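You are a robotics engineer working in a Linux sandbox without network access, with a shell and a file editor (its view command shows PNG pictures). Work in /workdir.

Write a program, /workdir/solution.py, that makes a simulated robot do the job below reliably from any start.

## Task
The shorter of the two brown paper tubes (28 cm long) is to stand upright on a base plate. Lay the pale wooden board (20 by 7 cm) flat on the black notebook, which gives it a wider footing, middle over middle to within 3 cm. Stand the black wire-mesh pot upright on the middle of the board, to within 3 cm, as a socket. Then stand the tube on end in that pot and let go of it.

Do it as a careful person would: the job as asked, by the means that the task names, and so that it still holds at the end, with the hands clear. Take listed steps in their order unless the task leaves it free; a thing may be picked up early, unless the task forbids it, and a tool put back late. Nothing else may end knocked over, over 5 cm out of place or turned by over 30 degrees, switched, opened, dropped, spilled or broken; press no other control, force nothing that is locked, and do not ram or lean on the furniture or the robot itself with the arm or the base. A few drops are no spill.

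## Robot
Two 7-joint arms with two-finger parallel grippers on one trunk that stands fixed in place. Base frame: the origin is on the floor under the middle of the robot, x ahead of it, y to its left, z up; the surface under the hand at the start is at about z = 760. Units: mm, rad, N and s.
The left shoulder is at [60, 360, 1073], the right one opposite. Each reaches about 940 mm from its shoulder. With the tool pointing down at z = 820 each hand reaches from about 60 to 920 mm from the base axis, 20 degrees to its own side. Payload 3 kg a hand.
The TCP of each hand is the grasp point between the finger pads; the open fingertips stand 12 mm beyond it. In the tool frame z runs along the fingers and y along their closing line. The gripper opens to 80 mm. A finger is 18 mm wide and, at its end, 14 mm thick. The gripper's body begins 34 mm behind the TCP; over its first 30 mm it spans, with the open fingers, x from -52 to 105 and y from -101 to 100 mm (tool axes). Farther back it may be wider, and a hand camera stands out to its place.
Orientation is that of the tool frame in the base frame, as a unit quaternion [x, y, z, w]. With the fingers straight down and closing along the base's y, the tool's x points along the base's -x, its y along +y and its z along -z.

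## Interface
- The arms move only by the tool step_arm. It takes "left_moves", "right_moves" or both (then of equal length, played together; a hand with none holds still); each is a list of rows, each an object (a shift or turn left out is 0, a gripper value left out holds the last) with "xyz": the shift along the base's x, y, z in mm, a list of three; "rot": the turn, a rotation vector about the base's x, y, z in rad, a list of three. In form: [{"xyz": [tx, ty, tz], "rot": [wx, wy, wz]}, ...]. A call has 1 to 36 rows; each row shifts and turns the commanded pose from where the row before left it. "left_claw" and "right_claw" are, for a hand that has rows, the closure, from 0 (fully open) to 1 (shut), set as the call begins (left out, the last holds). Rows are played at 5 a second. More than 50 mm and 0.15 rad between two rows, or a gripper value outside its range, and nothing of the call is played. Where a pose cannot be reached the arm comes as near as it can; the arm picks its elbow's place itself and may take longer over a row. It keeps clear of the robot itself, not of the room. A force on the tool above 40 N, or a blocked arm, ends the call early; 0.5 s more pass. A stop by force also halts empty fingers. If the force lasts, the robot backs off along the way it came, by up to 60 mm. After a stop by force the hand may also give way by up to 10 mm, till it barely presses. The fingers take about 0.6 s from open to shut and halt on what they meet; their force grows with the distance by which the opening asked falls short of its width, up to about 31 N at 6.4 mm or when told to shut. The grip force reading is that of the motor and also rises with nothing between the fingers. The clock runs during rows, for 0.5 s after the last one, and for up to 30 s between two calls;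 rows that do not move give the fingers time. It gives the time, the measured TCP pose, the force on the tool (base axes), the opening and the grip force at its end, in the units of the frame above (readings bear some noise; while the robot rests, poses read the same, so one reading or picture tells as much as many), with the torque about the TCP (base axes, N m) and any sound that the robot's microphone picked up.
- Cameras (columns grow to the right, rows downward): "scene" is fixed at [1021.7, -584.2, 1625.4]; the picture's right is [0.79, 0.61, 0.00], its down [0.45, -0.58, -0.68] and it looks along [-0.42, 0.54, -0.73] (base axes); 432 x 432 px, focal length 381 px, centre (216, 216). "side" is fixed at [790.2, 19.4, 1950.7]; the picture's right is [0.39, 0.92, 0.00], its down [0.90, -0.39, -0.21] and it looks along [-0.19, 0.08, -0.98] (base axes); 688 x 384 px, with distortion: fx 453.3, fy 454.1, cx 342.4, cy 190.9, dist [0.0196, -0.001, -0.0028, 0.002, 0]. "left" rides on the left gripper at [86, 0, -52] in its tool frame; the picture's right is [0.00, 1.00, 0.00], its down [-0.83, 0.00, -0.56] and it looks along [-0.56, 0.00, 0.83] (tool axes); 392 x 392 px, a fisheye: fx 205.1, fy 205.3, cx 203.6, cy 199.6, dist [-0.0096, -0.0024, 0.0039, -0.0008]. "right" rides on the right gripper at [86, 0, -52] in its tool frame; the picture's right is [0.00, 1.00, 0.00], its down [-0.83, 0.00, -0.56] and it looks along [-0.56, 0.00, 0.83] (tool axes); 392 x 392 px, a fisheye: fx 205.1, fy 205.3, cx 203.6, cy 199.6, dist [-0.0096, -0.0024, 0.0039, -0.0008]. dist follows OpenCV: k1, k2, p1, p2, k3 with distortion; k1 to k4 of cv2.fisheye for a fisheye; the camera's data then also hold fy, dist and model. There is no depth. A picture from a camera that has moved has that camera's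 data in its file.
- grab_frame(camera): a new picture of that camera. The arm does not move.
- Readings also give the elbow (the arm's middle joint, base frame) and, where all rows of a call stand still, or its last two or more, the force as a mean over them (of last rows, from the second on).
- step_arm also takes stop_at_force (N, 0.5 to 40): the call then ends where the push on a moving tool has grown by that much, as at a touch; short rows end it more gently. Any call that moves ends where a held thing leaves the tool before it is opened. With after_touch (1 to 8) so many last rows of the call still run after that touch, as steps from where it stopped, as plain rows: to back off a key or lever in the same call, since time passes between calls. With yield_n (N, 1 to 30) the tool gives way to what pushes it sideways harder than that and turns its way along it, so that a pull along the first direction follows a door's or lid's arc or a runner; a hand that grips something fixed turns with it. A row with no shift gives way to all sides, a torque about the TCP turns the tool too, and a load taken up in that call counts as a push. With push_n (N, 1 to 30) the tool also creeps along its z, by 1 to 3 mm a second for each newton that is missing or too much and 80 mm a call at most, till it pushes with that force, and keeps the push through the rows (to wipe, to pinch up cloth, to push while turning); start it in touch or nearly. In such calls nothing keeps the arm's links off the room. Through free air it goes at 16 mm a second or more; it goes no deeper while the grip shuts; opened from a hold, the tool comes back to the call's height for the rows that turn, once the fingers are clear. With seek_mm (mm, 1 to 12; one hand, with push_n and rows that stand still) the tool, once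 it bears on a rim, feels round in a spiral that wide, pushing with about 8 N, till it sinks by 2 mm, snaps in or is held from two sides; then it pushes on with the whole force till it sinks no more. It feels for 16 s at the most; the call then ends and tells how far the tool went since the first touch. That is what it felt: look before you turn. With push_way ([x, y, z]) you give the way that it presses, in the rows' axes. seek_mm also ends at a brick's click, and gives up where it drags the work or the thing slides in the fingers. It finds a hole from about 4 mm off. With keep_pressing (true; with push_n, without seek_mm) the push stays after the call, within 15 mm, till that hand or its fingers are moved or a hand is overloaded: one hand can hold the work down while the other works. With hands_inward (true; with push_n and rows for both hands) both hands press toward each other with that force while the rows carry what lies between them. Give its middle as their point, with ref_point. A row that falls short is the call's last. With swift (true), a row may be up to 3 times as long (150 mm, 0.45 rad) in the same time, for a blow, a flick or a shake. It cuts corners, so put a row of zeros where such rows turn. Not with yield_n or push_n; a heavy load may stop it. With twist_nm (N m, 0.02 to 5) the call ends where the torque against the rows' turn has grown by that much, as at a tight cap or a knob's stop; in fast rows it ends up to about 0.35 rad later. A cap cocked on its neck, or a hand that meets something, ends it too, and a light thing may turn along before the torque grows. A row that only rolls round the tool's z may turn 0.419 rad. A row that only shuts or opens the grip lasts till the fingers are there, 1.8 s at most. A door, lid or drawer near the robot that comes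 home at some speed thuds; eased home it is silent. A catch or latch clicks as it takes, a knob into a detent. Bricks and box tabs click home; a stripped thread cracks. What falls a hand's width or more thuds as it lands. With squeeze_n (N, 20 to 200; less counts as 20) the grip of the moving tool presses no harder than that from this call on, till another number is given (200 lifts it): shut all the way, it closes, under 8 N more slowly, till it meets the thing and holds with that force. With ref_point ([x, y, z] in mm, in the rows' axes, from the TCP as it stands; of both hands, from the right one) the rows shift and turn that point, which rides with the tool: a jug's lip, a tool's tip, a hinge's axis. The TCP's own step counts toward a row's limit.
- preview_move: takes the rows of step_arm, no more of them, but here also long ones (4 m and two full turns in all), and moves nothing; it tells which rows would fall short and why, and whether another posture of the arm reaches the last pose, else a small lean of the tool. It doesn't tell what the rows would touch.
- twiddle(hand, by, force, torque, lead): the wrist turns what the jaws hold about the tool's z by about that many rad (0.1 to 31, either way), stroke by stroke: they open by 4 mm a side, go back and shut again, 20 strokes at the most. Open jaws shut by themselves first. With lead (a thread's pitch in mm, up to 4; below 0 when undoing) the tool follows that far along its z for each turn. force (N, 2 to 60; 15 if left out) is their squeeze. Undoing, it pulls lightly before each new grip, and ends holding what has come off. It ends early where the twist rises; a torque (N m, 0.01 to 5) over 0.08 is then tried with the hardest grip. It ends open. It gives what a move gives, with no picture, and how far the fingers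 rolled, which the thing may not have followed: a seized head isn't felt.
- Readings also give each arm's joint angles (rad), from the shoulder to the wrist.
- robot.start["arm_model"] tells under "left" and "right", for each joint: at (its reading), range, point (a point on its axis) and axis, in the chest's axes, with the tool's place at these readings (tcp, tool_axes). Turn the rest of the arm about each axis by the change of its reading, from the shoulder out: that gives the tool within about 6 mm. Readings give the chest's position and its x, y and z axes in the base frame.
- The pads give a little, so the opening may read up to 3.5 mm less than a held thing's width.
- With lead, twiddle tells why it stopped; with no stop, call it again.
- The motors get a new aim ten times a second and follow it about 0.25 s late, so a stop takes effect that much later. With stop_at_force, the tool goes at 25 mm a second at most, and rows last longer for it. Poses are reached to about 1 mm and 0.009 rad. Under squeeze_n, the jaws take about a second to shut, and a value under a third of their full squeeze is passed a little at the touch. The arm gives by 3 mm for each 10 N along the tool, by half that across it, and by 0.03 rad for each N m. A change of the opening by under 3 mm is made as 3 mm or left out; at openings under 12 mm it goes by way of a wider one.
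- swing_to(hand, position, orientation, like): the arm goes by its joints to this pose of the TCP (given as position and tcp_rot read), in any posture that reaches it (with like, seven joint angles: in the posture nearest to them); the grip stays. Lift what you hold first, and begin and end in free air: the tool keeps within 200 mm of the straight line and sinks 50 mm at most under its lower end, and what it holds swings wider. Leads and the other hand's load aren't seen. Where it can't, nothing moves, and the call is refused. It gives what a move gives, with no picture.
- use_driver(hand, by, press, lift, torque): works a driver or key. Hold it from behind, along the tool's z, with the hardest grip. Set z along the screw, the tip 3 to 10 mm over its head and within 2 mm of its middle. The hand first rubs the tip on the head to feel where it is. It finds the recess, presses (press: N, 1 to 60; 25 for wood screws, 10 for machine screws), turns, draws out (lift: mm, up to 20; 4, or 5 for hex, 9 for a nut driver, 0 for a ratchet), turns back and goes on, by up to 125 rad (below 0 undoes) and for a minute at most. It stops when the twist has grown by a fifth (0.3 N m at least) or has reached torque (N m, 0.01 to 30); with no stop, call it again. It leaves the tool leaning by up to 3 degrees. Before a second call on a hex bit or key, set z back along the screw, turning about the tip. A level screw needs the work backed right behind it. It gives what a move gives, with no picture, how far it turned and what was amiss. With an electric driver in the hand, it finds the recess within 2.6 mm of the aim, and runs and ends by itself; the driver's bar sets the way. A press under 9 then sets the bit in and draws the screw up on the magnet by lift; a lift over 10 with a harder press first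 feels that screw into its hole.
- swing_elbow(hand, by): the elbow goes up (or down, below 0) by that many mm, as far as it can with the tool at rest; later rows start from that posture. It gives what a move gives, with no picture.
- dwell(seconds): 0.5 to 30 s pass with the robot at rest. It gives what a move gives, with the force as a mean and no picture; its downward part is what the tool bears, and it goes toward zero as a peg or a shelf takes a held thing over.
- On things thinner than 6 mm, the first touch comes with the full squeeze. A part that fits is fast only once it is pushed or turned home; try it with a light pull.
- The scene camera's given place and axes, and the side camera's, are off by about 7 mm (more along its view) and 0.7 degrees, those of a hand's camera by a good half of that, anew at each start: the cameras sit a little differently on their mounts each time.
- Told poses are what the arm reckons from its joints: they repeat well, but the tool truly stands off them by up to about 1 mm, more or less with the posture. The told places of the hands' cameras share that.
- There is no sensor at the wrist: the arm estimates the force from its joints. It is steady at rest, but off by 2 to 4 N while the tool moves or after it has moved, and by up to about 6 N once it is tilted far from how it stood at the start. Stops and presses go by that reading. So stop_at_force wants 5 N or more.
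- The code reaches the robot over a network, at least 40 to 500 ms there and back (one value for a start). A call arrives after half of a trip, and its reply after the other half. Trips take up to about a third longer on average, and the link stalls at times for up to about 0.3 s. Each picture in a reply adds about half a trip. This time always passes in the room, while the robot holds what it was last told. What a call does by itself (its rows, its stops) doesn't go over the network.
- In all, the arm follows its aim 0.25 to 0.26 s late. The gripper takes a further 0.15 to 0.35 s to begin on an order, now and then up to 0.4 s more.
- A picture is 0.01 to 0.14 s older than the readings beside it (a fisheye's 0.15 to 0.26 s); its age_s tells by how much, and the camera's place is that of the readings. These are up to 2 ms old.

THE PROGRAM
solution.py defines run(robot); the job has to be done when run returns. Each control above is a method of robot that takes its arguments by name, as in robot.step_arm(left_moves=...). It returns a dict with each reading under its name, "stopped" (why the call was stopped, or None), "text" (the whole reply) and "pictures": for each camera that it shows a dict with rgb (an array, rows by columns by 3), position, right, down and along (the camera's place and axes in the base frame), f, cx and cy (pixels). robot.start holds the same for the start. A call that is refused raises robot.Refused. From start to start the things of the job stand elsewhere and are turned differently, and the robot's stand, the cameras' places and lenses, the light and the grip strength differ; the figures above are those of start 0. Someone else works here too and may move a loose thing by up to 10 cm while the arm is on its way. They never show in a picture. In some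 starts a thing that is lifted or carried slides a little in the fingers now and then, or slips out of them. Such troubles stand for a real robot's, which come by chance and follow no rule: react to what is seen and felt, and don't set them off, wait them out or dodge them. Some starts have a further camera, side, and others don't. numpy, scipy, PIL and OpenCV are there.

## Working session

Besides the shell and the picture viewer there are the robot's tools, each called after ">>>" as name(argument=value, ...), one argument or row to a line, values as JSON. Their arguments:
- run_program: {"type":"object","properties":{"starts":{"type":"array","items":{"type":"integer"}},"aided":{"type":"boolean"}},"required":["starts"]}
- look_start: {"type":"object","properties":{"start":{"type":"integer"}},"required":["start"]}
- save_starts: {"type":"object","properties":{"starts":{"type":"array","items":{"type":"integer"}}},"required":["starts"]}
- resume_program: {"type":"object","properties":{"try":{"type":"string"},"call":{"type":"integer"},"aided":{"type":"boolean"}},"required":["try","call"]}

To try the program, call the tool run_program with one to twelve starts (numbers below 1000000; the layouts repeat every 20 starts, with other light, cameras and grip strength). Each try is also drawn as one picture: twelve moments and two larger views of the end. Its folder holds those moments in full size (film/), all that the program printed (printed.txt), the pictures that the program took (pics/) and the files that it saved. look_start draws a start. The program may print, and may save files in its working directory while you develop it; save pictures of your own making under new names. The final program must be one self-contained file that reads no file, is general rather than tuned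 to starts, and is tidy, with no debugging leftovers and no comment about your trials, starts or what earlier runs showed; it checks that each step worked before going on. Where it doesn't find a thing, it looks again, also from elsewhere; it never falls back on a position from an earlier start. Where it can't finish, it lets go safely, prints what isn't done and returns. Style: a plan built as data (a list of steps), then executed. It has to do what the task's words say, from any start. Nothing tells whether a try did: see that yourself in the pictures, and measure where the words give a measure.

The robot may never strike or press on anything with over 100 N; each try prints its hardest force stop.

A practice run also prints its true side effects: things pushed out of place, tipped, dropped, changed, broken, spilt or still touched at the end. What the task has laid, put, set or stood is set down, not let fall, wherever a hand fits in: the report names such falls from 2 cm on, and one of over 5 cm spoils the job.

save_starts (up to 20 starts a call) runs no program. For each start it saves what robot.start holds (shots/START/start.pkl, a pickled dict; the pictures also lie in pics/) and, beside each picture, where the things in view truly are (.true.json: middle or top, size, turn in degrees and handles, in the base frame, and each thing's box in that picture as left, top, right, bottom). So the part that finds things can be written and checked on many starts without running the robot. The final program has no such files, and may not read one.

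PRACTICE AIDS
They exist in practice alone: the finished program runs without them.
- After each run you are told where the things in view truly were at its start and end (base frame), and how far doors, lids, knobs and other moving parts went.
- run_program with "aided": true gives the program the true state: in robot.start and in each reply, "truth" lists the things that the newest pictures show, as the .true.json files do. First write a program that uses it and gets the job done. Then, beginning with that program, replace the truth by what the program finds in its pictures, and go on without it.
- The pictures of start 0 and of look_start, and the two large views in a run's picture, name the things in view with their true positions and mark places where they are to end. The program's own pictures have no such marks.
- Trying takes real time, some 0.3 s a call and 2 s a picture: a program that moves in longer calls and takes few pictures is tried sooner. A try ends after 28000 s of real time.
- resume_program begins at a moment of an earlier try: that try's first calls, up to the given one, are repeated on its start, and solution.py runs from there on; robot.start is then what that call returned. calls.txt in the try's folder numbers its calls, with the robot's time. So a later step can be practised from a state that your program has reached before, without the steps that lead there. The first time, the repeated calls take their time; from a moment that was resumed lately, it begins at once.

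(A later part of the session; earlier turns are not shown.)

```bash
cd /workdir && wc -l src/*.py && cat dev/build.sh && cat src/a_geometry.py src/b_things.py
```

```text
   82 src/a_geometry.py
  129 src/b_things.py
  143 src/c_pictures.py
  147 src/d_hands.py
   56 src/e_plan.py
  143 src/f_scene.py
  304 src/g_job.py
 1004 total
#!/bin/bash
cd /workdir; cat src/[a-g]_*.py > dev/sol.py
if [ "$1" = final ]; then cp dev/sol.py solution.py; else cat dev/sol.py dev/wrap.py $2 > solution.py; fi
python3 -c "import solution" && wc -l solution.py
"""Lay the board on the notebook, stand the pot on the board, and stand the short tube in the pot.

Things are found by matching their outlines in the pictures of the hand cameras. In each step of
PLAN one hand carries while the other one watches. Units: mm, rad, N; poses are 4x4 matrices.
"""
from contextlib import suppress
from dataclasses import dataclass, replace
from typing import Callable, Optional

import cv2
import numpy as np
from scipy.spatial.transform import Rotation

TABLE_Z = 760.0
X, Y, Z = np.eye(3)
RANDOM = np.random.default_rng(0)


class Setback(Exception):
    """Something did not go as planned; the message says what."""


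# ---------------------------------------------------------------- geometry

def pose_at(position=(0, 0, 0), rotation=np.eye(3)):
    """A pose, or a stack of poses."""
    position = np.asarray(position, float)
    pose = np.zeros(np.broadcast_shapes(position.shape[:-1], rotation.shape[:-2]) + (4, 4))
    pose[..., :3, :3], pose[..., :3, 3], pose[..., 3, 3] = rotation, position, 1
    return pose


def turn(vectors):
    return Rotation.from_rotvec(vectors.reshape(-1, 3)).as_matrix().reshape(vectors.shape[:-1] + (3, 3))


def shifted(pose, shift):
    return pose_at(pose[..., :3, 3] + shift, pose[..., :3, :3])


def moved(poses, moves):
    """The poses after shifts and turns about their own middles, both in base axes."""
    return pose_at(poses[..., :3, 3] + moves[..., :3], turn(moves[..., 3:]) @ poses[..., :3, :3])


def to_world(pose, points):
    return points @ np.swapaxes(pose[..., :3, :3], -1, -2) + pose[..., None, :3, 3]


def to_local(pose, points):
    return (points - pose[:3, 3]) @ pose[:3, :3]


def lowest(pose, half):
    """The height of the lowest corner of a box."""
    return pose[..., 2, 3] - abs(pose[..., 2, :3]) @ half


def box_points(half, spacing):
    return grid(*(np.linspace(-h, h, int(np.ceil(2 * h / spacing)) + 1) for h in half))


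def grid(*axes):
    return np.stack(np.meshgrid(*axes, indexing="ij"), -1).reshape(-1, len(axes))


def length(vectors):
    return np.linalg.norm(vectors, axis=-1)


def heading(vectors):
    return np.arctan2(vectors[..., 1], vectors[..., 0])


def toward(angle):
    return np.stack([np.cos(angle), np.sin(angle), 0 * angle], -1)


def angles(count):
    return np.arange(count) * 2 * np.pi / count


# ---------------------------------------------------------------- things
# For eyes placed in its own frame, a thing gives the strokes that a picture should show:
# (cue, points, tangents). Tangents run anticlockwise round the outline as the eye sees it.

SPAN = np.linspace(-0.9, 0.9, 12)


def box_strokes(half, eyes, cue, top_edges=False):
    strokes = []
    for out in (X, Y, -X, -Y):
        along = np.cross(Z, out)
        edge = (out + SPAN[:, None] * along) * half
        side_seen = (eyes @ out > abs(out @ half))[:, None]
        low = side_seen & ~(top_edges & (np.arange(len(SPAN)) % 2 == 0))
        strokes.append((cue, edge + np.where(low, -half[2], half[2])[..., None] * Z, along))
    return strokes


def notebook_strokes(eyes):
    cover = grid([-85, 85], [-60, -45, 45, 60], [NOTEBOOK.half[2]])
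    return box_strokes(NOTEBOOK.half, eyes, "dark edge") + [("black", cover, None)]


def board_strokes(eyes):
    face = grid([-80, -40, 0, 40, 80], [-15, 15], [BOARD.half[2]])
    return box_strokes(BOARD.half, eyes, "edge", top_edges=True) + [("brown", face, None)]


def band_strokes(radius, level, eyes, outside):
    """The near and far halves of the outer (1) or inner (-1) outline of a solid band of the pot."""
    sense = outside * np.sign(eyes[:, 2] - level)[:, None, None]
    strokes = []
    for side in (0, np.pi):
        around = heading(eyes)[:, None] + side + SPAN * np.pi / 2
        far = np.sign(radius - (toward(around) * eyes[:, None]).sum(-1, keepdims=True))
        points = radius * toward(around) + (level + 3 * sense * far) * Z
        strokes.append(("dark edge", points, sense * toward(around + np.pi / 2)))
    return strokes


def pot_strokes(eyes):
    rim = band_strokes(40.3, 44, eyes, 1) + band_strokes(38.5, 44, eyes, -1)
    floor = [("black", 22 * toward(angles(12)) - 47 * Z, None)]
    return rim + band_strokes(40.3, -46, eyes, 1) + floor


def tube_strokes(eyes):
    radius, end = 26, TUBE.half[2]
    facing = heading(eyes)[:, None]
    seen = np.arccos(np.minimum(radius / length(eyes[:, :2]), 0.6))[:, None]
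    strokes = [("brown", radius * toward(facing) + 0.8 * end * SPAN[:, None] * Z, None)]
    for sign in (1, -1):
        strokes.append(("edge", radius * toward(facing + sign * seen) + end * SPAN[:, None] * Z, sign * Z))
        from_beyond = sign * eyes[:, 2:] > end
        around = facing + SPAN * np.where(from_beyond, np.pi, seen)
        sense = sign * np.where(from_beyond, 1, -1)[..., None]
        strokes.append(("edge", radius * toward(around) + sign * end * Z, sense * toward(around + np.pi / 2)))
    return strokes


def pad_strokes(opening):
    """The outlines of a hand's two black finger pads, in the tool frame."""
    pad = np.array([[8.7, 2, 9.3], [8.7, 9.4, 9.3], [8.7, 9.4, -4.8], [-8.7, 9.4, -4.8], [-8.7, 2, -4.8]])
    strokes = []
    for side in (1, -1):
        corners = (pad + opening / 2 * Y) * [1, side, 1]
        for a, b in zip(corners, corners[1:]):
            strokes.append(("dark edge", (a + b) / 2 + 0.45 * SPAN[:, None] * (b - a), side * (a - b) / length(a - b)))
    return strokes


@dataclass(frozen=True, eq=False)
class Thing:
    name: str
    half: np.ndarray        # half sizes; a flat thing's length is along x, a round thing's axis along z
    strokes: Callable
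    is_round: bool
    alike: np.ndarray       # the turns that leave it looking the same
    stances: np.ndarray     # the orientations in which it can rest

    def points(self):
        if not self.is_round:
            return box_points(self.half, 13)
        rings = grid(angles(14), np.linspace(-1, 1, int(self.half[2] / 8)))
        return (toward(rings[:, 0]) + rings[:, 1:] * Z) * self.half

    def bottom(self, pose):
        if not self.is_round:
            return lowest(pose, self.half)
        return pose[..., 2, 3] - abs(pose[..., 2, 2]) * self.half[2] - length(pose[..., 2, :2]) * self.half[0]

    def apart(self, a, b):
        """By about how much its farthest end differs between two poses."""
        axes = [2] if self.is_round else [0, 2]
        sine = max(length(np.cross(a[:3, axis], b[:3, axis])) for axis in axes)
        return length(a[:3, 3] - b[:3, 3]) + sine * self.half.max()

    def seat(self, hold):
        """Its pose in the tool frame, once the pads have closed in that hold and lined up its sides."""
        pose = np.linalg.inv(hold)
        if self.is_round:
            return pose
        return pose_at(pose[:3, 3], turn(np.cross(pose[:3, 1], Y * np.sign(pose[1, 1]))) @ pose[:3, :3])

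    def freedom(self, pose, resting):
        """The moves by which a pose is fitted, each worth about a millimetre at the outline."""
        if resting:
            spins = self.is_round and abs(pose[2, 2]) > 0.99
            shifts, turns = np.array([X, Y]), np.array([Z * (not spins) / self.half.max()])
        else:
            levers = [self.half[2], self.half[2], np.inf] if self.is_round else self.half[[1, 0, 0]]
            shifts, turns = np.eye(3), (pose[:3, :3] / levers).T
        return np.vstack([np.c_[shifts, 0 * shifts], np.c_[0 * turns, turns]])


def spins(count, share=1.0):
    return turn(share * angles(count)[:, None] * Z)


ON_EDGE, ON_SIDE = turn(0.27 * Y), turn(np.pi / 2 * Y)
NOTEBOOK = Thing("notebook", np.array([105, 76, 6.5]), notebook_strokes, False, spins(2), spins(24, 0.5))
BOARD = Thing("board", np.array([100, 30, 6.0]), board_strokes, False, spins(2), spins(24, 0.5))
POT = Thing("pot", np.array([40, 40, 49.0]), pot_strokes, True,
            spins(24), np.vstack([spins(1), spins(8) @ ON_EDGE, spins(24) @ ON_SIDE]))
TUBE = Thing("tube", np.array([28, 28, 141.5]), tube_strokes, True,
             np.vstack([spins(32), spins(32) @ turn(np.pi * X)]), np.vstack([spins(1), spins(30, 0.5) @ ON_SIDE]))
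THINGS = (NOTEBOOK, BOARD, POT, TUBE)
```

```bash
cd /workdir && cat src/c_pictures.py src/d_hands.py
```

```text
# ---------------------------------------------------------------- pictures

DIRECTIONS = 24
SPREADS = np.array([0, 1, 2, 3, 5, 8])
CUES = {"dark edge": 0, "edge": DIRECTIONS, "black": 2 * DIRECTIONS, "brown": 2 * DIRECTIONS + 1}
UNSEEN = 0.3    # the match that is credited to what is out of view


def ramp(value, low, high):
    return np.clip((value - low) / (high - low), 0, 1)


def edge_maps(channels, faint, signed):
    """For each direction of the outward normal, how much each pixel looks like a sharp edge."""
    dx, dy = (np.array([cv2.Sobel(c, -1, *order, scale=1 / 8) for c in channels]) for order in ((1, 0), (0, 1)))
    size = np.sqrt((dx ** 2 + dy ** 2).sum(0)) + 1e-6
    sharp = cv2.morphologyEx(size, cv2.MORPH_TOPHAT, np.ones((11, 11)))
    strength = sharp ** 2 / (sharp ** 2 + faint ** 2) * (size / cv2.dilate(size, np.ones((3, 3)))) ** 3
    maps = []
    for cosine, sine, _ in toward(angles(DIRECTIONS)).tolist():
        slope = dx * cosine + dy * sine
        share = ((np.maximum(slope, 0) if signed else slope) ** 2).sum(0) / size ** 2
        maps.append(strength * np.square(np.square(share)))
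    return maps


def cue_maps(rgb):
    """All cues at each width of tolerance, as [spread, cue, row, column] from 0 to 255."""
    red, green, blue = np.log(cv2.GaussianBlur(rgb.astype(np.float32), (0, 0), 0.8) + 15).transpose(2, 0, 1)
    light, pale, warm = (red + green) / 2, blue - green, red - green
    edges = edge_maps([light], 0.03, True) + edge_maps([1.5 * light, pale], 0.018, False)
    black = ramp(pale, -0.35, -0.2) * ramp(light, 5.3, 5.0)
    brown = ramp(pale, -0.9, -0.7) * ramp(pale, -0.12, -0.22) * ramp(warm, 0.4, 0.28) * ramp(warm, -0.12, -0.05)
    maps = (255 * np.array(edges + [black, brown])).astype(np.uint8)
    discs = [cv2.getStructuringElement(cv2.MORPH_ELLIPSE, (2 * s + 1, 2 * s + 1)) for s in SPREADS]
    return np.array([[cv2.dilate(m, disc) for m in maps[:-2]] + list(maps[-2:]) for disc in discs])


class Picture:
    """A picture of a fisheye camera, which tells how well strokes at some pose match it."""

    def __init__(self, data, shift):
        self.data = data
        self.eye = data["position"] + shift
        self.axes = np.array([data["right"], data["down"], data["along"]])
        self.maps = cue_maps(data["rgb"])
        self.rays = self.pixel_rays()
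        self.hide_behind([])

    def lens(self, angle):
        return angle * np.polyval(np.r_[self.data["dist"][::-1], 1].astype(np.float32), angle ** 2)

    def pixel_rays(self):
        """The directions of every other pixel, in base axes."""
        rows, columns = np.indices(self.maps.shape[2:])[:, ::2, ::2]
        u, v = (columns - self.data["cx"]) / self.data["f"], (rows - self.data["cy"]) / self.data["fy"]
        radius, table = np.hypot(u, v) + 1e-9, np.linspace(0, 1.5, 100)
        angle = np.interp(radius, self.lens(table), table)
        return np.stack([u / radius * np.sin(angle), v / radius * np.sin(angle), np.cos(angle)], -1) @ self.axes

    def pixels(self, seen):
        """Column and row of points given in the camera's frame."""
        radius = np.hypot(seen[..., 0], seen[..., 1]) + 1e-6
        scale = self.lens(np.arctan2(radius, seen[..., 2])) / radius
        return (seen[..., 0] * scale * float(self.data["f"]) + float(self.data["cx"]),
                seen[..., 1] * scale * float(self.data["fy"]) + float(self.data["cy"]))

    def hide_behind(self, boxes):
        """Note how far each pixel sees before it meets one of these (pose, half sizes)."""
        depth = np.where(self.rays @ self.axes[2] > np.cos(1.0), np.inf, 0)
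        for pose, half in boxes:
            inverse = 1 / (np.tensordot(pose[:3, :3], self.rays, (0, 2)) + 1e-9)
            middle, span = -to_local(pose, self.eye)[:, None, None] * inverse, half[:, None, None] * abs(inverse)
            enter, leave = (middle - span).max(0), (middle + span).min(0)
            depth = np.where((enter < leave) & (leave > 0), np.minimum(depth, enter), depth)
        self.depth = cv2.resize(depth, self.maps.shape[:1:-1], interpolation=cv2.INTER_NEAREST)
        self.depth[:3] = self.depth[-3:] = self.depth[:, :3] = self.depth[:, -3:] = 0

    def stroke_matches(self, strokes_of, poses, tolerance):
        """For each stroke and pose: the summed match of the points in view, and their share."""
        eyes = np.einsum("nji,nj->ni", poses[:, :3, :3], self.eye - poses[:, :3, 3])
        in_camera = (pose_at(-self.axes @ self.eye, self.axes) @ poses).astype(np.float32)
        matches, shares = [], []
        for cue, points, tangents in strokes_of(eyes):
            seen = to_world(in_camera, points.astype(np.float32))
            u, v = self.pixels(seen)
            distance = np.sqrt(np.einsum("...i,...i", seen, seen))
            channel, scale = CUES[cue], self.data["f"] / distance
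            spread = np.searchsorted((SPREADS[1:] + SPREADS[:-1]) / 2, tolerance * scale)
            if tangents is not None:
                u2, v2 = self.pixels(to_world(in_camera, (points + tangents).astype(np.float32)))
                normal, scale = np.arctan2(u2 - u, v - v2), np.hypot(u2 - u, v - v2)
                channel = channel + np.rint(normal * DIRECTIONS / (2 * np.pi)).astype(int) % DIRECTIONS
            row = np.clip(np.rint(v), 0, self.depth.shape[0] - 1).astype(int)
            column = np.clip(np.rint(u), 0, self.depth.shape[1] - 1).astype(int)
            weight = (distance < self.depth[row, column]) * np.minimum(2.3 * scale, 1.5) ** 2
            matches.append((self.maps[spread, channel, row, column] * weight).mean(-1) / 255)
            shares.append(weight.mean(-1))
        return np.array(matches), np.array(shares)


def share_in_view(strokes_of, pictures, pose):
    shares = sum(picture.stroke_matches(strokes_of, pose[None], 0)[1] for picture in pictures)
    return np.minimum(shares, 1).mean()


def match(strokes_of, pictures, poses, tolerance=1.5):
    """How well each pose matches the pictures, from 0 to 1. It takes every stroke to match well."""
    scores = []
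    for chunk in np.array_split(poses, len(poses) // 3000 + 1):
        matches, shares = np.sum([picture.stroke_matches(strokes_of, chunk, tolerance) for picture in pictures], 0)
        missing = np.maximum(0.7 - shares, 0)
        strokes = (matches + UNSEEN * missing) / (shares + missing)
        scores.append(np.sqrt(strokes + 0.02).mean(0) ** 2 - 0.02)
    return np.concatenate(scores)


def distinct(poses, scores, count, apart):
    """The best poses, no two of them alike."""
    order, kept = np.argsort(-scores)[:1500], []
    while len(order) and len(kept) < count:
        kept.append(order[0])
        gap = poses[order] - poses[order[0]]
        order = order[np.linalg.norm(gap * [60, 60, 60, 1], axis=(1, 2)) > apart]
    return poses[kept]


def fit(strokes_of, pictures, seeds, tolerance, freedom):
    """Climb from the best seeds to the best matching pose, with ever less tolerance."""
    poses = distinct(seeds, match(strokes_of, pictures, seeds, tolerance), 24, 2.5 * tolerance)
    while tolerance > 0.35:
        moves = RANDOM.normal(size=(len(poses), max(60, 600 // len(poses)), len(freedom))) @ freedom * tolerance * 0.8
        moves[:, 0] = 0
        tried = moved(poses[:, None], moves).reshape(-1, 4, 4)
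        scores = match(strokes_of, pictures, tried, 0.6 * tolerance).reshape(len(poses), -1)
        weights = np.exp((scores - scores.max(1, keepdims=True)) / 0.01)
        poses = moved(poses, (moves * weights[..., None]).sum(1) / weights.sum(1, keepdims=True))
        poses = poses[np.argsort(-scores.max(1))[:max(3, int(0.7 * len(poses)))]]
        tolerance *= 0.78
    scores = match(strokes_of, pictures, poses)
    return poses[scores.argmax()], scores.max()


# ---------------------------------------------------------------- hands
# A tool pose also has six coordinates: x, y, z, twist, roll and pitch. The twist is the heading
# of the hand's camera side. It stays between 0 and a full turn, so the wrist never winds up.

FINGERS_DOWN = np.diag([1.0, -1.0, -1.0])
CAMERA_IN_TOOL = np.array([86.0, 0, -52])
FULL_OPENING = 80.0
HIGH_HOVER, LOW_HOVER = 140, 55     # how far short of a grip the hand stops to look


def tool_pose(place):
    place = np.asarray(place, float)
    rotation = turn(place[..., 3:4] * Z) @ FINGERS_DOWN @ turn(place[..., 4:5] * X + place[..., 5:6] * Y)
    return pose_at(place[..., :3], rotation)


def tool_place(pose):
    axis = np.cross(-Z, pose[..., :3, 2])
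    lean = axis * (np.arctan2(length(axis), -pose[..., 2, 2]) / (length(axis) + 1e-9))[..., None]
    upright = turn(-lean) @ pose[..., :3, :3]
    twist = heading(upright[..., 0]) % (2 * np.pi)
    return np.concatenate([pose[..., :3, 3], twist[..., None], np.einsum("...ji,...j", upright, lean)[..., :2]], -1)


def drawn_back(pose, distance):
    return pose @ pose_at(-distance * Z)


def path_through(way, pace=20, swing=0.1):
    """Poses along a way, at most pace mm and swing rad apart."""
    places = tool_place(np.array(way))
    pieces = [places[:1]]
    for a, b in zip(places, places[1:]):
        count = int(max(length(b[:3] - a[:3]) / pace, length(b[3:] - a[3:]) / swing)) + 1
        pieces.append(np.linspace(a, b, count + 1)[1:])
    return tool_pose(np.vstack(pieces))


def rows_along(path):
    shifts = np.diff(path[:, :3, 3], axis=0)
    turns = Rotation.from_matrix(path[1:, :3, :3] @ path[:-1, :3, :3].transpose(0, 2, 1)).as_rotvec()
    return [{"xyz": xyz, "rot": rot} for xyz, rot in zip(shifts.tolist(), turns.tolist())]


def hand_boxes(opening):
    """Fingertips, fingers, palm, wrist and camera mount, as (pose in the tool frame, half sizes)."""
    tips = [((0, side * (opening / 2 + 7.5), 2), (11, 7.5, 10)) for side in (1, -1)]
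    fingers = [((0, side * (opening / 2 + 13), -21), (11, 13, 13)) for side in (1, -1)]
    body = [((0, 0, -92), (34, 105, 58)), ((0, 0, -210), (120, 120, 60)), ((26, 0, -92), (82, 45, 58))]
    return [(pose_at(middle), np.array(half, float)) for middle, half in tips + fingers + body]


def collides(poses, boxes, points, margin=0):
    """For each tool pose, whether a box that rides on the tool meets a point or the table."""
    hit = np.zeros(len(poses), bool)
    for box, half in boxes:
        placed = poses @ box
        local = (points - placed[:, None, :3, 3]) @ placed[:, :3, :3]
        hit |= (abs(local) < half + margin).all(-1).any(-1) | (lowest(placed, half) < TABLE_Z + margin)
    return hit


class Hand:
    def __init__(self, robot, readings, name, side):
        self.robot, self.readings, self.name, self.side = robot, readings, name, side
        self.shoulder = np.array([60, 360 * side, 1073])
        self.park_pose = tool_pose([650, 340 * side, 1080, np.pi, 0.25 * side, 0])
        self.camera_shift = np.zeros(3)
        self.load = None        # the thing that it holds
        self.load_pose = None   # in the tool frame

    @property
    def pose(self):
        rotation = Rotation.from_quat(self.readings[self.name + "_tcp_rot"]).as_matrix()
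        return pose_at(self.readings[self.name + "_position"], rotation)

    @property
    def opening(self):
        return self.readings[self.name + "_opening"]

    def points(self, pose):
        return np.vstack([to_world(pose @ box, box_points(half + 15, 35)) for box, half in hand_boxes(FULL_OPENING)])

    def picture(self):
        data = self.robot.grab_frame(camera=self.name)["pictures"][self.name]
        return Picture(data, self.pose[:3, :3] @ self.camera_shift)

    def calibrate_camera(self):
        """Learn how far the camera sits off its told place, from where it sees the finger pads."""
        seeds = self.pose @ pose_at(box_points([14, 14, 14], 1.5))
        seen, score = fit(lambda eyes: pad_strokes(self.opening), [self.picture()], seeds, 1.2, np.eye(6)[:3])
        if score > 0.55:
            self.camera_shift -= to_local(self.pose, seen[:3, 3])

    def stretch(self, poses):
        """How far the wrist is from the shoulder; the straight arm spans 719."""
        wrist = drawn_back(poses, 207)[..., :3, 3] - self.shoulder
        along = (wrist * poses[..., :3, 2]).sum(-1)
        return np.hypot(along, length(np.cross(wrist, poses[..., :3, 2])) - 88)

    def strain(self, poses):
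        """How awkward the poses are for the arm; infinite where they are out of the question."""
        twist, roll, pitch = np.moveaxis(tool_place(poses)[..., 3:], -1, 0)
        easy_twist = np.pi + heading(poses[..., :3, 3] - self.shoulder) + 1.5 * self.side * np.maximum(pitch, 0)
        stretch = np.maximum(self.stretch(poses), self.stretch(drawn_back(poses, HIGH_HOVER)))
        strain = (np.maximum(stretch - 595, 0) / 55) ** 3 + ((twist - easy_twist) / 1.2) ** 2
        strain += 4 * np.minimum(np.hypot(roll, pitch), 0.6) + 4 * abs(roll)
        possible = (stretch < 710) & (abs(twist - np.pi) < 2.9) & (pitch > -1.1) & (poses[..., 2, 2] < 0.4)
        return np.where(possible, strain, np.inf)

    def reaches(self, way):
        rows = rows_along(path_through([self.pose, *way], 1000, 0.4))
        try:
            return "fall short" not in self.robot.preview_move(**{self.name + "_moves": rows})["text"]
        except self.robot.Refused:
            return False

    def play(self, rows, opening=None, **options):
        """Play the rows; tell whether a touch ended them."""
        if opening is not None:
            options[self.name + "_claw"] = 1 - opening / FULL_OPENING
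        for first in range(0, len(rows), 36):
            try:
                self.readings.update(self.robot.step_arm(**{self.name + "_moves": rows[first:first + 36]}, **options))
            except self.robot.Refused as refusal:
                raise Setback(f"a move of the {self.name} hand was refused: {refusal}") from refusal
            stopped = self.readings["stopped"] or ""
            if self.load and ("left the tool" in stopped or self.opening < 1):
                lost, self.load = self.load, None
                raise Setback(f"the {lost.name} slipped out of the fingers")
            if "as much as was asked" in stopped:
                return True
            if stopped:
                raise Setback(f"the {self.name} hand was stopped: {stopped}")
        return False

    def move(self, way, pace=30, **options):
        """Go through the poses at pace mm a row; tell whether a touch ended the move."""
        touched = self.play(rows_along(path_through([self.pose, *way], pace)) + [{}], **options)
        if not touched and length(self.pose[:3, 3] - way[-1][:3, 3]) > 8:
            raise Setback(f"the {self.name} hand fell short of its pose")
        return touched

    def set_fingers(self, opening, **options):
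        self.play([{}] * 5, opening, **options)
```

```bash
cd /workdir && cat src/e_plan.py src/f_scene.py
```

```text
# ---------------------------------------------------------------- the plan
# A hold is a pose of the tool in the thing's frame, with a cost: the lower, the safer the hold.

def board_holds():
    """Across its width, the fingertips just short of its underside. Rolled holds suit a board that lies on an edge."""
    along, twist, pitch, roll, higher = grid(
        [0, 30, -30, 55, -55], angles(2), [0, -0.35, 0.35], np.arange(-3, 4) / 10, [0, 3]).T
    height = 8.5 + 7 * abs(pitch) - 34 * abs(roll) + higher
    costs = (along / 25) ** 2 + 20 * abs(roll) + higher
    return tool_pose(np.c_[along, 0 * along, height, twist, roll, pitch]), costs


def pot_holds():
    """By its rim, one finger inside. Leaning holds also suit a pot that lies on its side."""
    around, side, lean = grid(angles(24), [1, -1], [0, 0.3, 0.6, 0.85]).T
    twist = around + side * np.pi / 2
    position = 38.5 * toward(around) + lean[:, None] * (8 * toward(twist) + 7 * Z) + 35 * Z
    return tool_pose(np.c_[position, twist, 0 * lean, -lean]), 2 * lean


def tube_holds():
    """Across it, a little off its middle, so that its longer part hangs down when it is turned."""
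    holds, costs = [], []
    for along, cost in ((22, 0), (45, 2), (70, 5)):
        holds.append(pose_at(rotation=TUBE.alike) @ pose_at([-4, 0, along], turn(-np.pi / 2 * Y) @ FINGERS_DOWN))
        costs.append(np.full(len(TUBE.alike), cost))
    return np.vstack(holds), np.concatenate(costs)


@dataclass(frozen=True, eq=False)
class Step:
    words: str
    thing: Thing
    base: Optional[Thing]   # None: back on the table, where it was first seen
    holds: tuple
    turns: tuple            # the ways that it may be turned on its base, and their costs
    opening: float          # of the fingers before and after the hold
    held_opening: tuple     # the least and most opening that shows a hold
    squeeze: float
    height: float           # of the thing's middle over the base's middle, when done
    off_middle: float       # the most that counts as done
    lean: float             # likewise
    wipe: float = 0         # how far the opened hand slides down, to free a pad that has caught in a thin wall


PLAN = [
    Step("lay the board flat on the middle of the notebook", BOARD, NOTEBOOK, board_holds(),
         turns=(spins(12), 14 * abs(np.sin(angles(12))) ** 0.5),
         opening=74, held_opening=(54, 64), squeeze=200, height=12.5, off_middle=20, lean=0.05),
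    Step("stand the pot upright on the middle of the board", POT, BOARD, pot_holds(), turns=(POT.alike, 0),
         opening=38, held_opening=(1, 12), squeeze=200, height=55, off_middle=21, lean=0.08),
    Step("stand the tube on end in the pot", TUBE, POT, tube_holds(), turns=(TUBE.alike, 0),
         opening=80, held_opening=(36, 58), squeeze=20, height=95.5, off_middle=25, lean=0.3, wipe=24),
]


# ---------------------------------------------------------------- the scene

TABLE_SPOTS = grid(np.arange(480, 1000, 12.0), np.arange(-660, 720, 12.0))
FOUND, PLAIN = 0.52, 0.62   # the least match that counts as a find, and the least that needs no second look
STAYS = 0.15                # added to the match of a thing that is seen where it was before


def nearest(pictures, pose):
    return min(length(picture.eye - pose[:3, 3]) for picture in pictures)


class Scene:
    """Where the things that are not in a hand were last seen."""

    def __init__(self, hands):
        self.hands = hands
        self.poses = {}
        self.seen_from = {}     # how far off the camera was
        self.homes = {}         # where they were seen first

    def points(self, thing):
        return to_world(self.poses[thing], thing.points())

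    def obstacles(self, ignored=None):
        return np.vstack([np.zeros((0, 3))] + [self.points(thing) for thing in self.poses if thing is not ignored])

    def hide_others(self, pictures, thing):
        boxes = [(pose, other.half) for other, pose in self.poses.items() if other is not thing]
        for hand in self.hands:
            boxes += [(hand.pose @ box, half) for box, half in hand_boxes(hand.opening)[:-1]]
            if hand.load not in (None, thing):
                boxes.append((hand.pose @ hand.load_pose, hand.load.half))
        for picture in pictures:
            picture.hide_behind(boxes)

    def settled(self, thing, poses):
        """The poses let down onto the table, or onto the flat thing that is under their middle."""
        support = np.full(len(poses), TABLE_Z)
        for flat in (NOTEBOOK, BOARD):
            if flat in self.poses and THINGS.index(flat) < THINGS.index(thing):
                over = (abs(to_local(self.poses[flat], poses[:, :3, 3])[:, :2]) < flat.half[:2]).all(-1)
                support[over] = self.poses[flat][2, 3] + flat.half[2]
        return shifted(poses, (support - thing.bottom(poses))[:, None] * Z)

    def refine(self, thing, pictures, pose):
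        """The best match near a pose. It leans, as on an edge, only where that matches clearly better."""
        pose, score = fit(thing.strokes, pictures, pose[None], 4, thing.freedom(pose, resting=True))
        leaning, better = fit(thing.strokes, pictures, pose[None], 7, thing.freedom(pose, resting=False))
        if better - 0.08 > max(score, 0.58) and -5 < thing.bottom(leaning) - TABLE_Z < 35:
            _, level = fit(thing.strokes, pictures, pose[None], 5, np.eye(6)[:3])
            if better - 0.08 > level:
                return leaning, better - 0.08
        return pose, score

    def search(self, thing, pictures, spots):
        """The best match among all the ways that the thing can rest at these spots."""
        seeds = pose_at(np.c_[spots, 0 * spots[:, 0]][:, None], thing.stances).reshape(-1, 4, 4)
        pose, _ = fit(thing.strokes, pictures, self.settled(thing, seeds), 9, thing.freedom(seeds[-1], resting=True))
        return self.refine(thing, pictures, pose)

    def discover(self, thing, pictures, least):
        """Search the whole table and take what matches better than least; give the better match."""
        self.hide_others(pictures, thing)
        pose, score = self.search(thing, pictures, TABLE_SPOTS)
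        if score > least:
            self.poses[thing], self.seen_from[thing] = pose, nearest(pictures, pose)
        return max(score, least)

    def find(self, thing, pictures):
        """Bring a known thing's pose up to date, or forget it if it is gone; tell whether it was seen."""
        if thing not in self.poses:
            return False
        self.hide_others(pictures, thing)
        known = self.poses[thing]
        in_view = share_in_view(thing.strokes, pictures, known)
        if in_view < 0.4:
            return False
        pose, score = self.refine(thing, pictures, known)
        score += STAYS + UNSEEN * (1 - in_view)
        if score < PLAIN + 0.1:
            nearby = self.search(thing, pictures, known[:2, 3] + box_points([120, 120], 10))
            pose, score = max((pose, score), nearby, key=lambda found: found[1])
        if score < FOUND:
            del self.poses[thing]
            return False
        distance = nearest(pictures, pose)
        agrees = thing.apart(known, pose) < distance * (0.025 if thing.is_round else 0.04)
        if not agrees or distance < 1.2 * self.seen_from[thing]:
            alike = pose @ pose_at(rotation=thing.alike)
            self.poses[thing] = alike[abs(alike - known)[:, :3, :3].sum((1, 2)).argmin()]
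            self.seen_from[thing] = distance
        return True

    def steady(self, picture, thing):
        """Correct a picture's aim, so that it shows a known thing just where that is."""
        self.hide_others([picture], thing)
        across = np.c_[picture.axes[:2], np.zeros((2, 3))]
        seen, score = fit(thing.strokes, [picture], self.poses[thing][None], 3, across)
        if score > FOUND:
            picture.eye = picture.eye + self.poses[thing][:3, 3] - seen[:3, 3]

    def find_load(self, hand, pictures):
        """Bring up to date how the load sits between the pads, along which it can slide and pivot."""
        thing, tool, before = hand.load, hand.pose, hand.load_pose
        self.hide_others(pictures, thing)
        x, y, z = tool[:3, :3].T
        freedom = np.array([np.r_[x, 0 * x], np.r_[z, 0 * z], np.r_[0 * y, y / thing.half.max()]])
        best = match(thing.strokes, pictures, (tool @ before)[None])[0]
        for slide in (24, thing.half.max()):
            along, deeper, pivot = grid(np.arange(-slide, slide, 4), np.arange(-8, 21, 4), np.arange(-8, 9) * 0.035).T
            seeds = tool @ pose_at(rotation=turn(pivot[:, None] * Y)) @ shifted(before, np.c_[along, 0 * along, deeper])
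            pose, score = fit(thing.strokes, pictures, seeds, 3, freedom)
            doubt = 0.017 * np.sqrt(thing.apart(tool @ before, pose))
            if score > max(FOUND, best + doubt):
                hand.load_pose, best = np.linalg.inv(tool) @ pose, score - doubt

    def goals(self, step):
        """The poses in which the step may leave its thing."""
        if step.base is None:
            homes = shifted(self.homes[step.thing], np.array([0, 70, -70, 140, -140])[:, None] * Y)
            others = [self.points(thing) for thing in self.poses if thing is not step.thing]
            goal = min(homes, key=lambda home: sum(
                (abs(to_local(home, points)) < step.thing.half + 30).all(-1).sum() for points in others))
        elif step.base in self.poses:
            base = self.poses[step.base]
            goal = pose_at(base[:3, 3] + step.height * Z, turn(heading(base[:3, 0]) * Z))
        else:
            raise Setback(f"the {step.base.name} is not to be seen")
        return goal @ pose_at(rotation=step.turns[0])

    def in_place(self, step):
        if step.thing not in self.poses or step.base not in self.poses:
            return False
        pose = self.poses[step.thing]
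        offset = pose[:3, 3] - self.poses[step.base][:3, 3]
        upright = abs(pose[2, 2]) > np.cos(step.lean)
        return upright and length(offset[:2]) < step.off_middle and abs(offset[2] - step.height) < 8

    def covers_notebook(self, thing):
        known = thing in self.poses and NOTEBOOK in self.poses
        return known and length(self.points(thing)[:, :2] - self.poses[NOTEBOOK][:2, 3]).min() < 65
```

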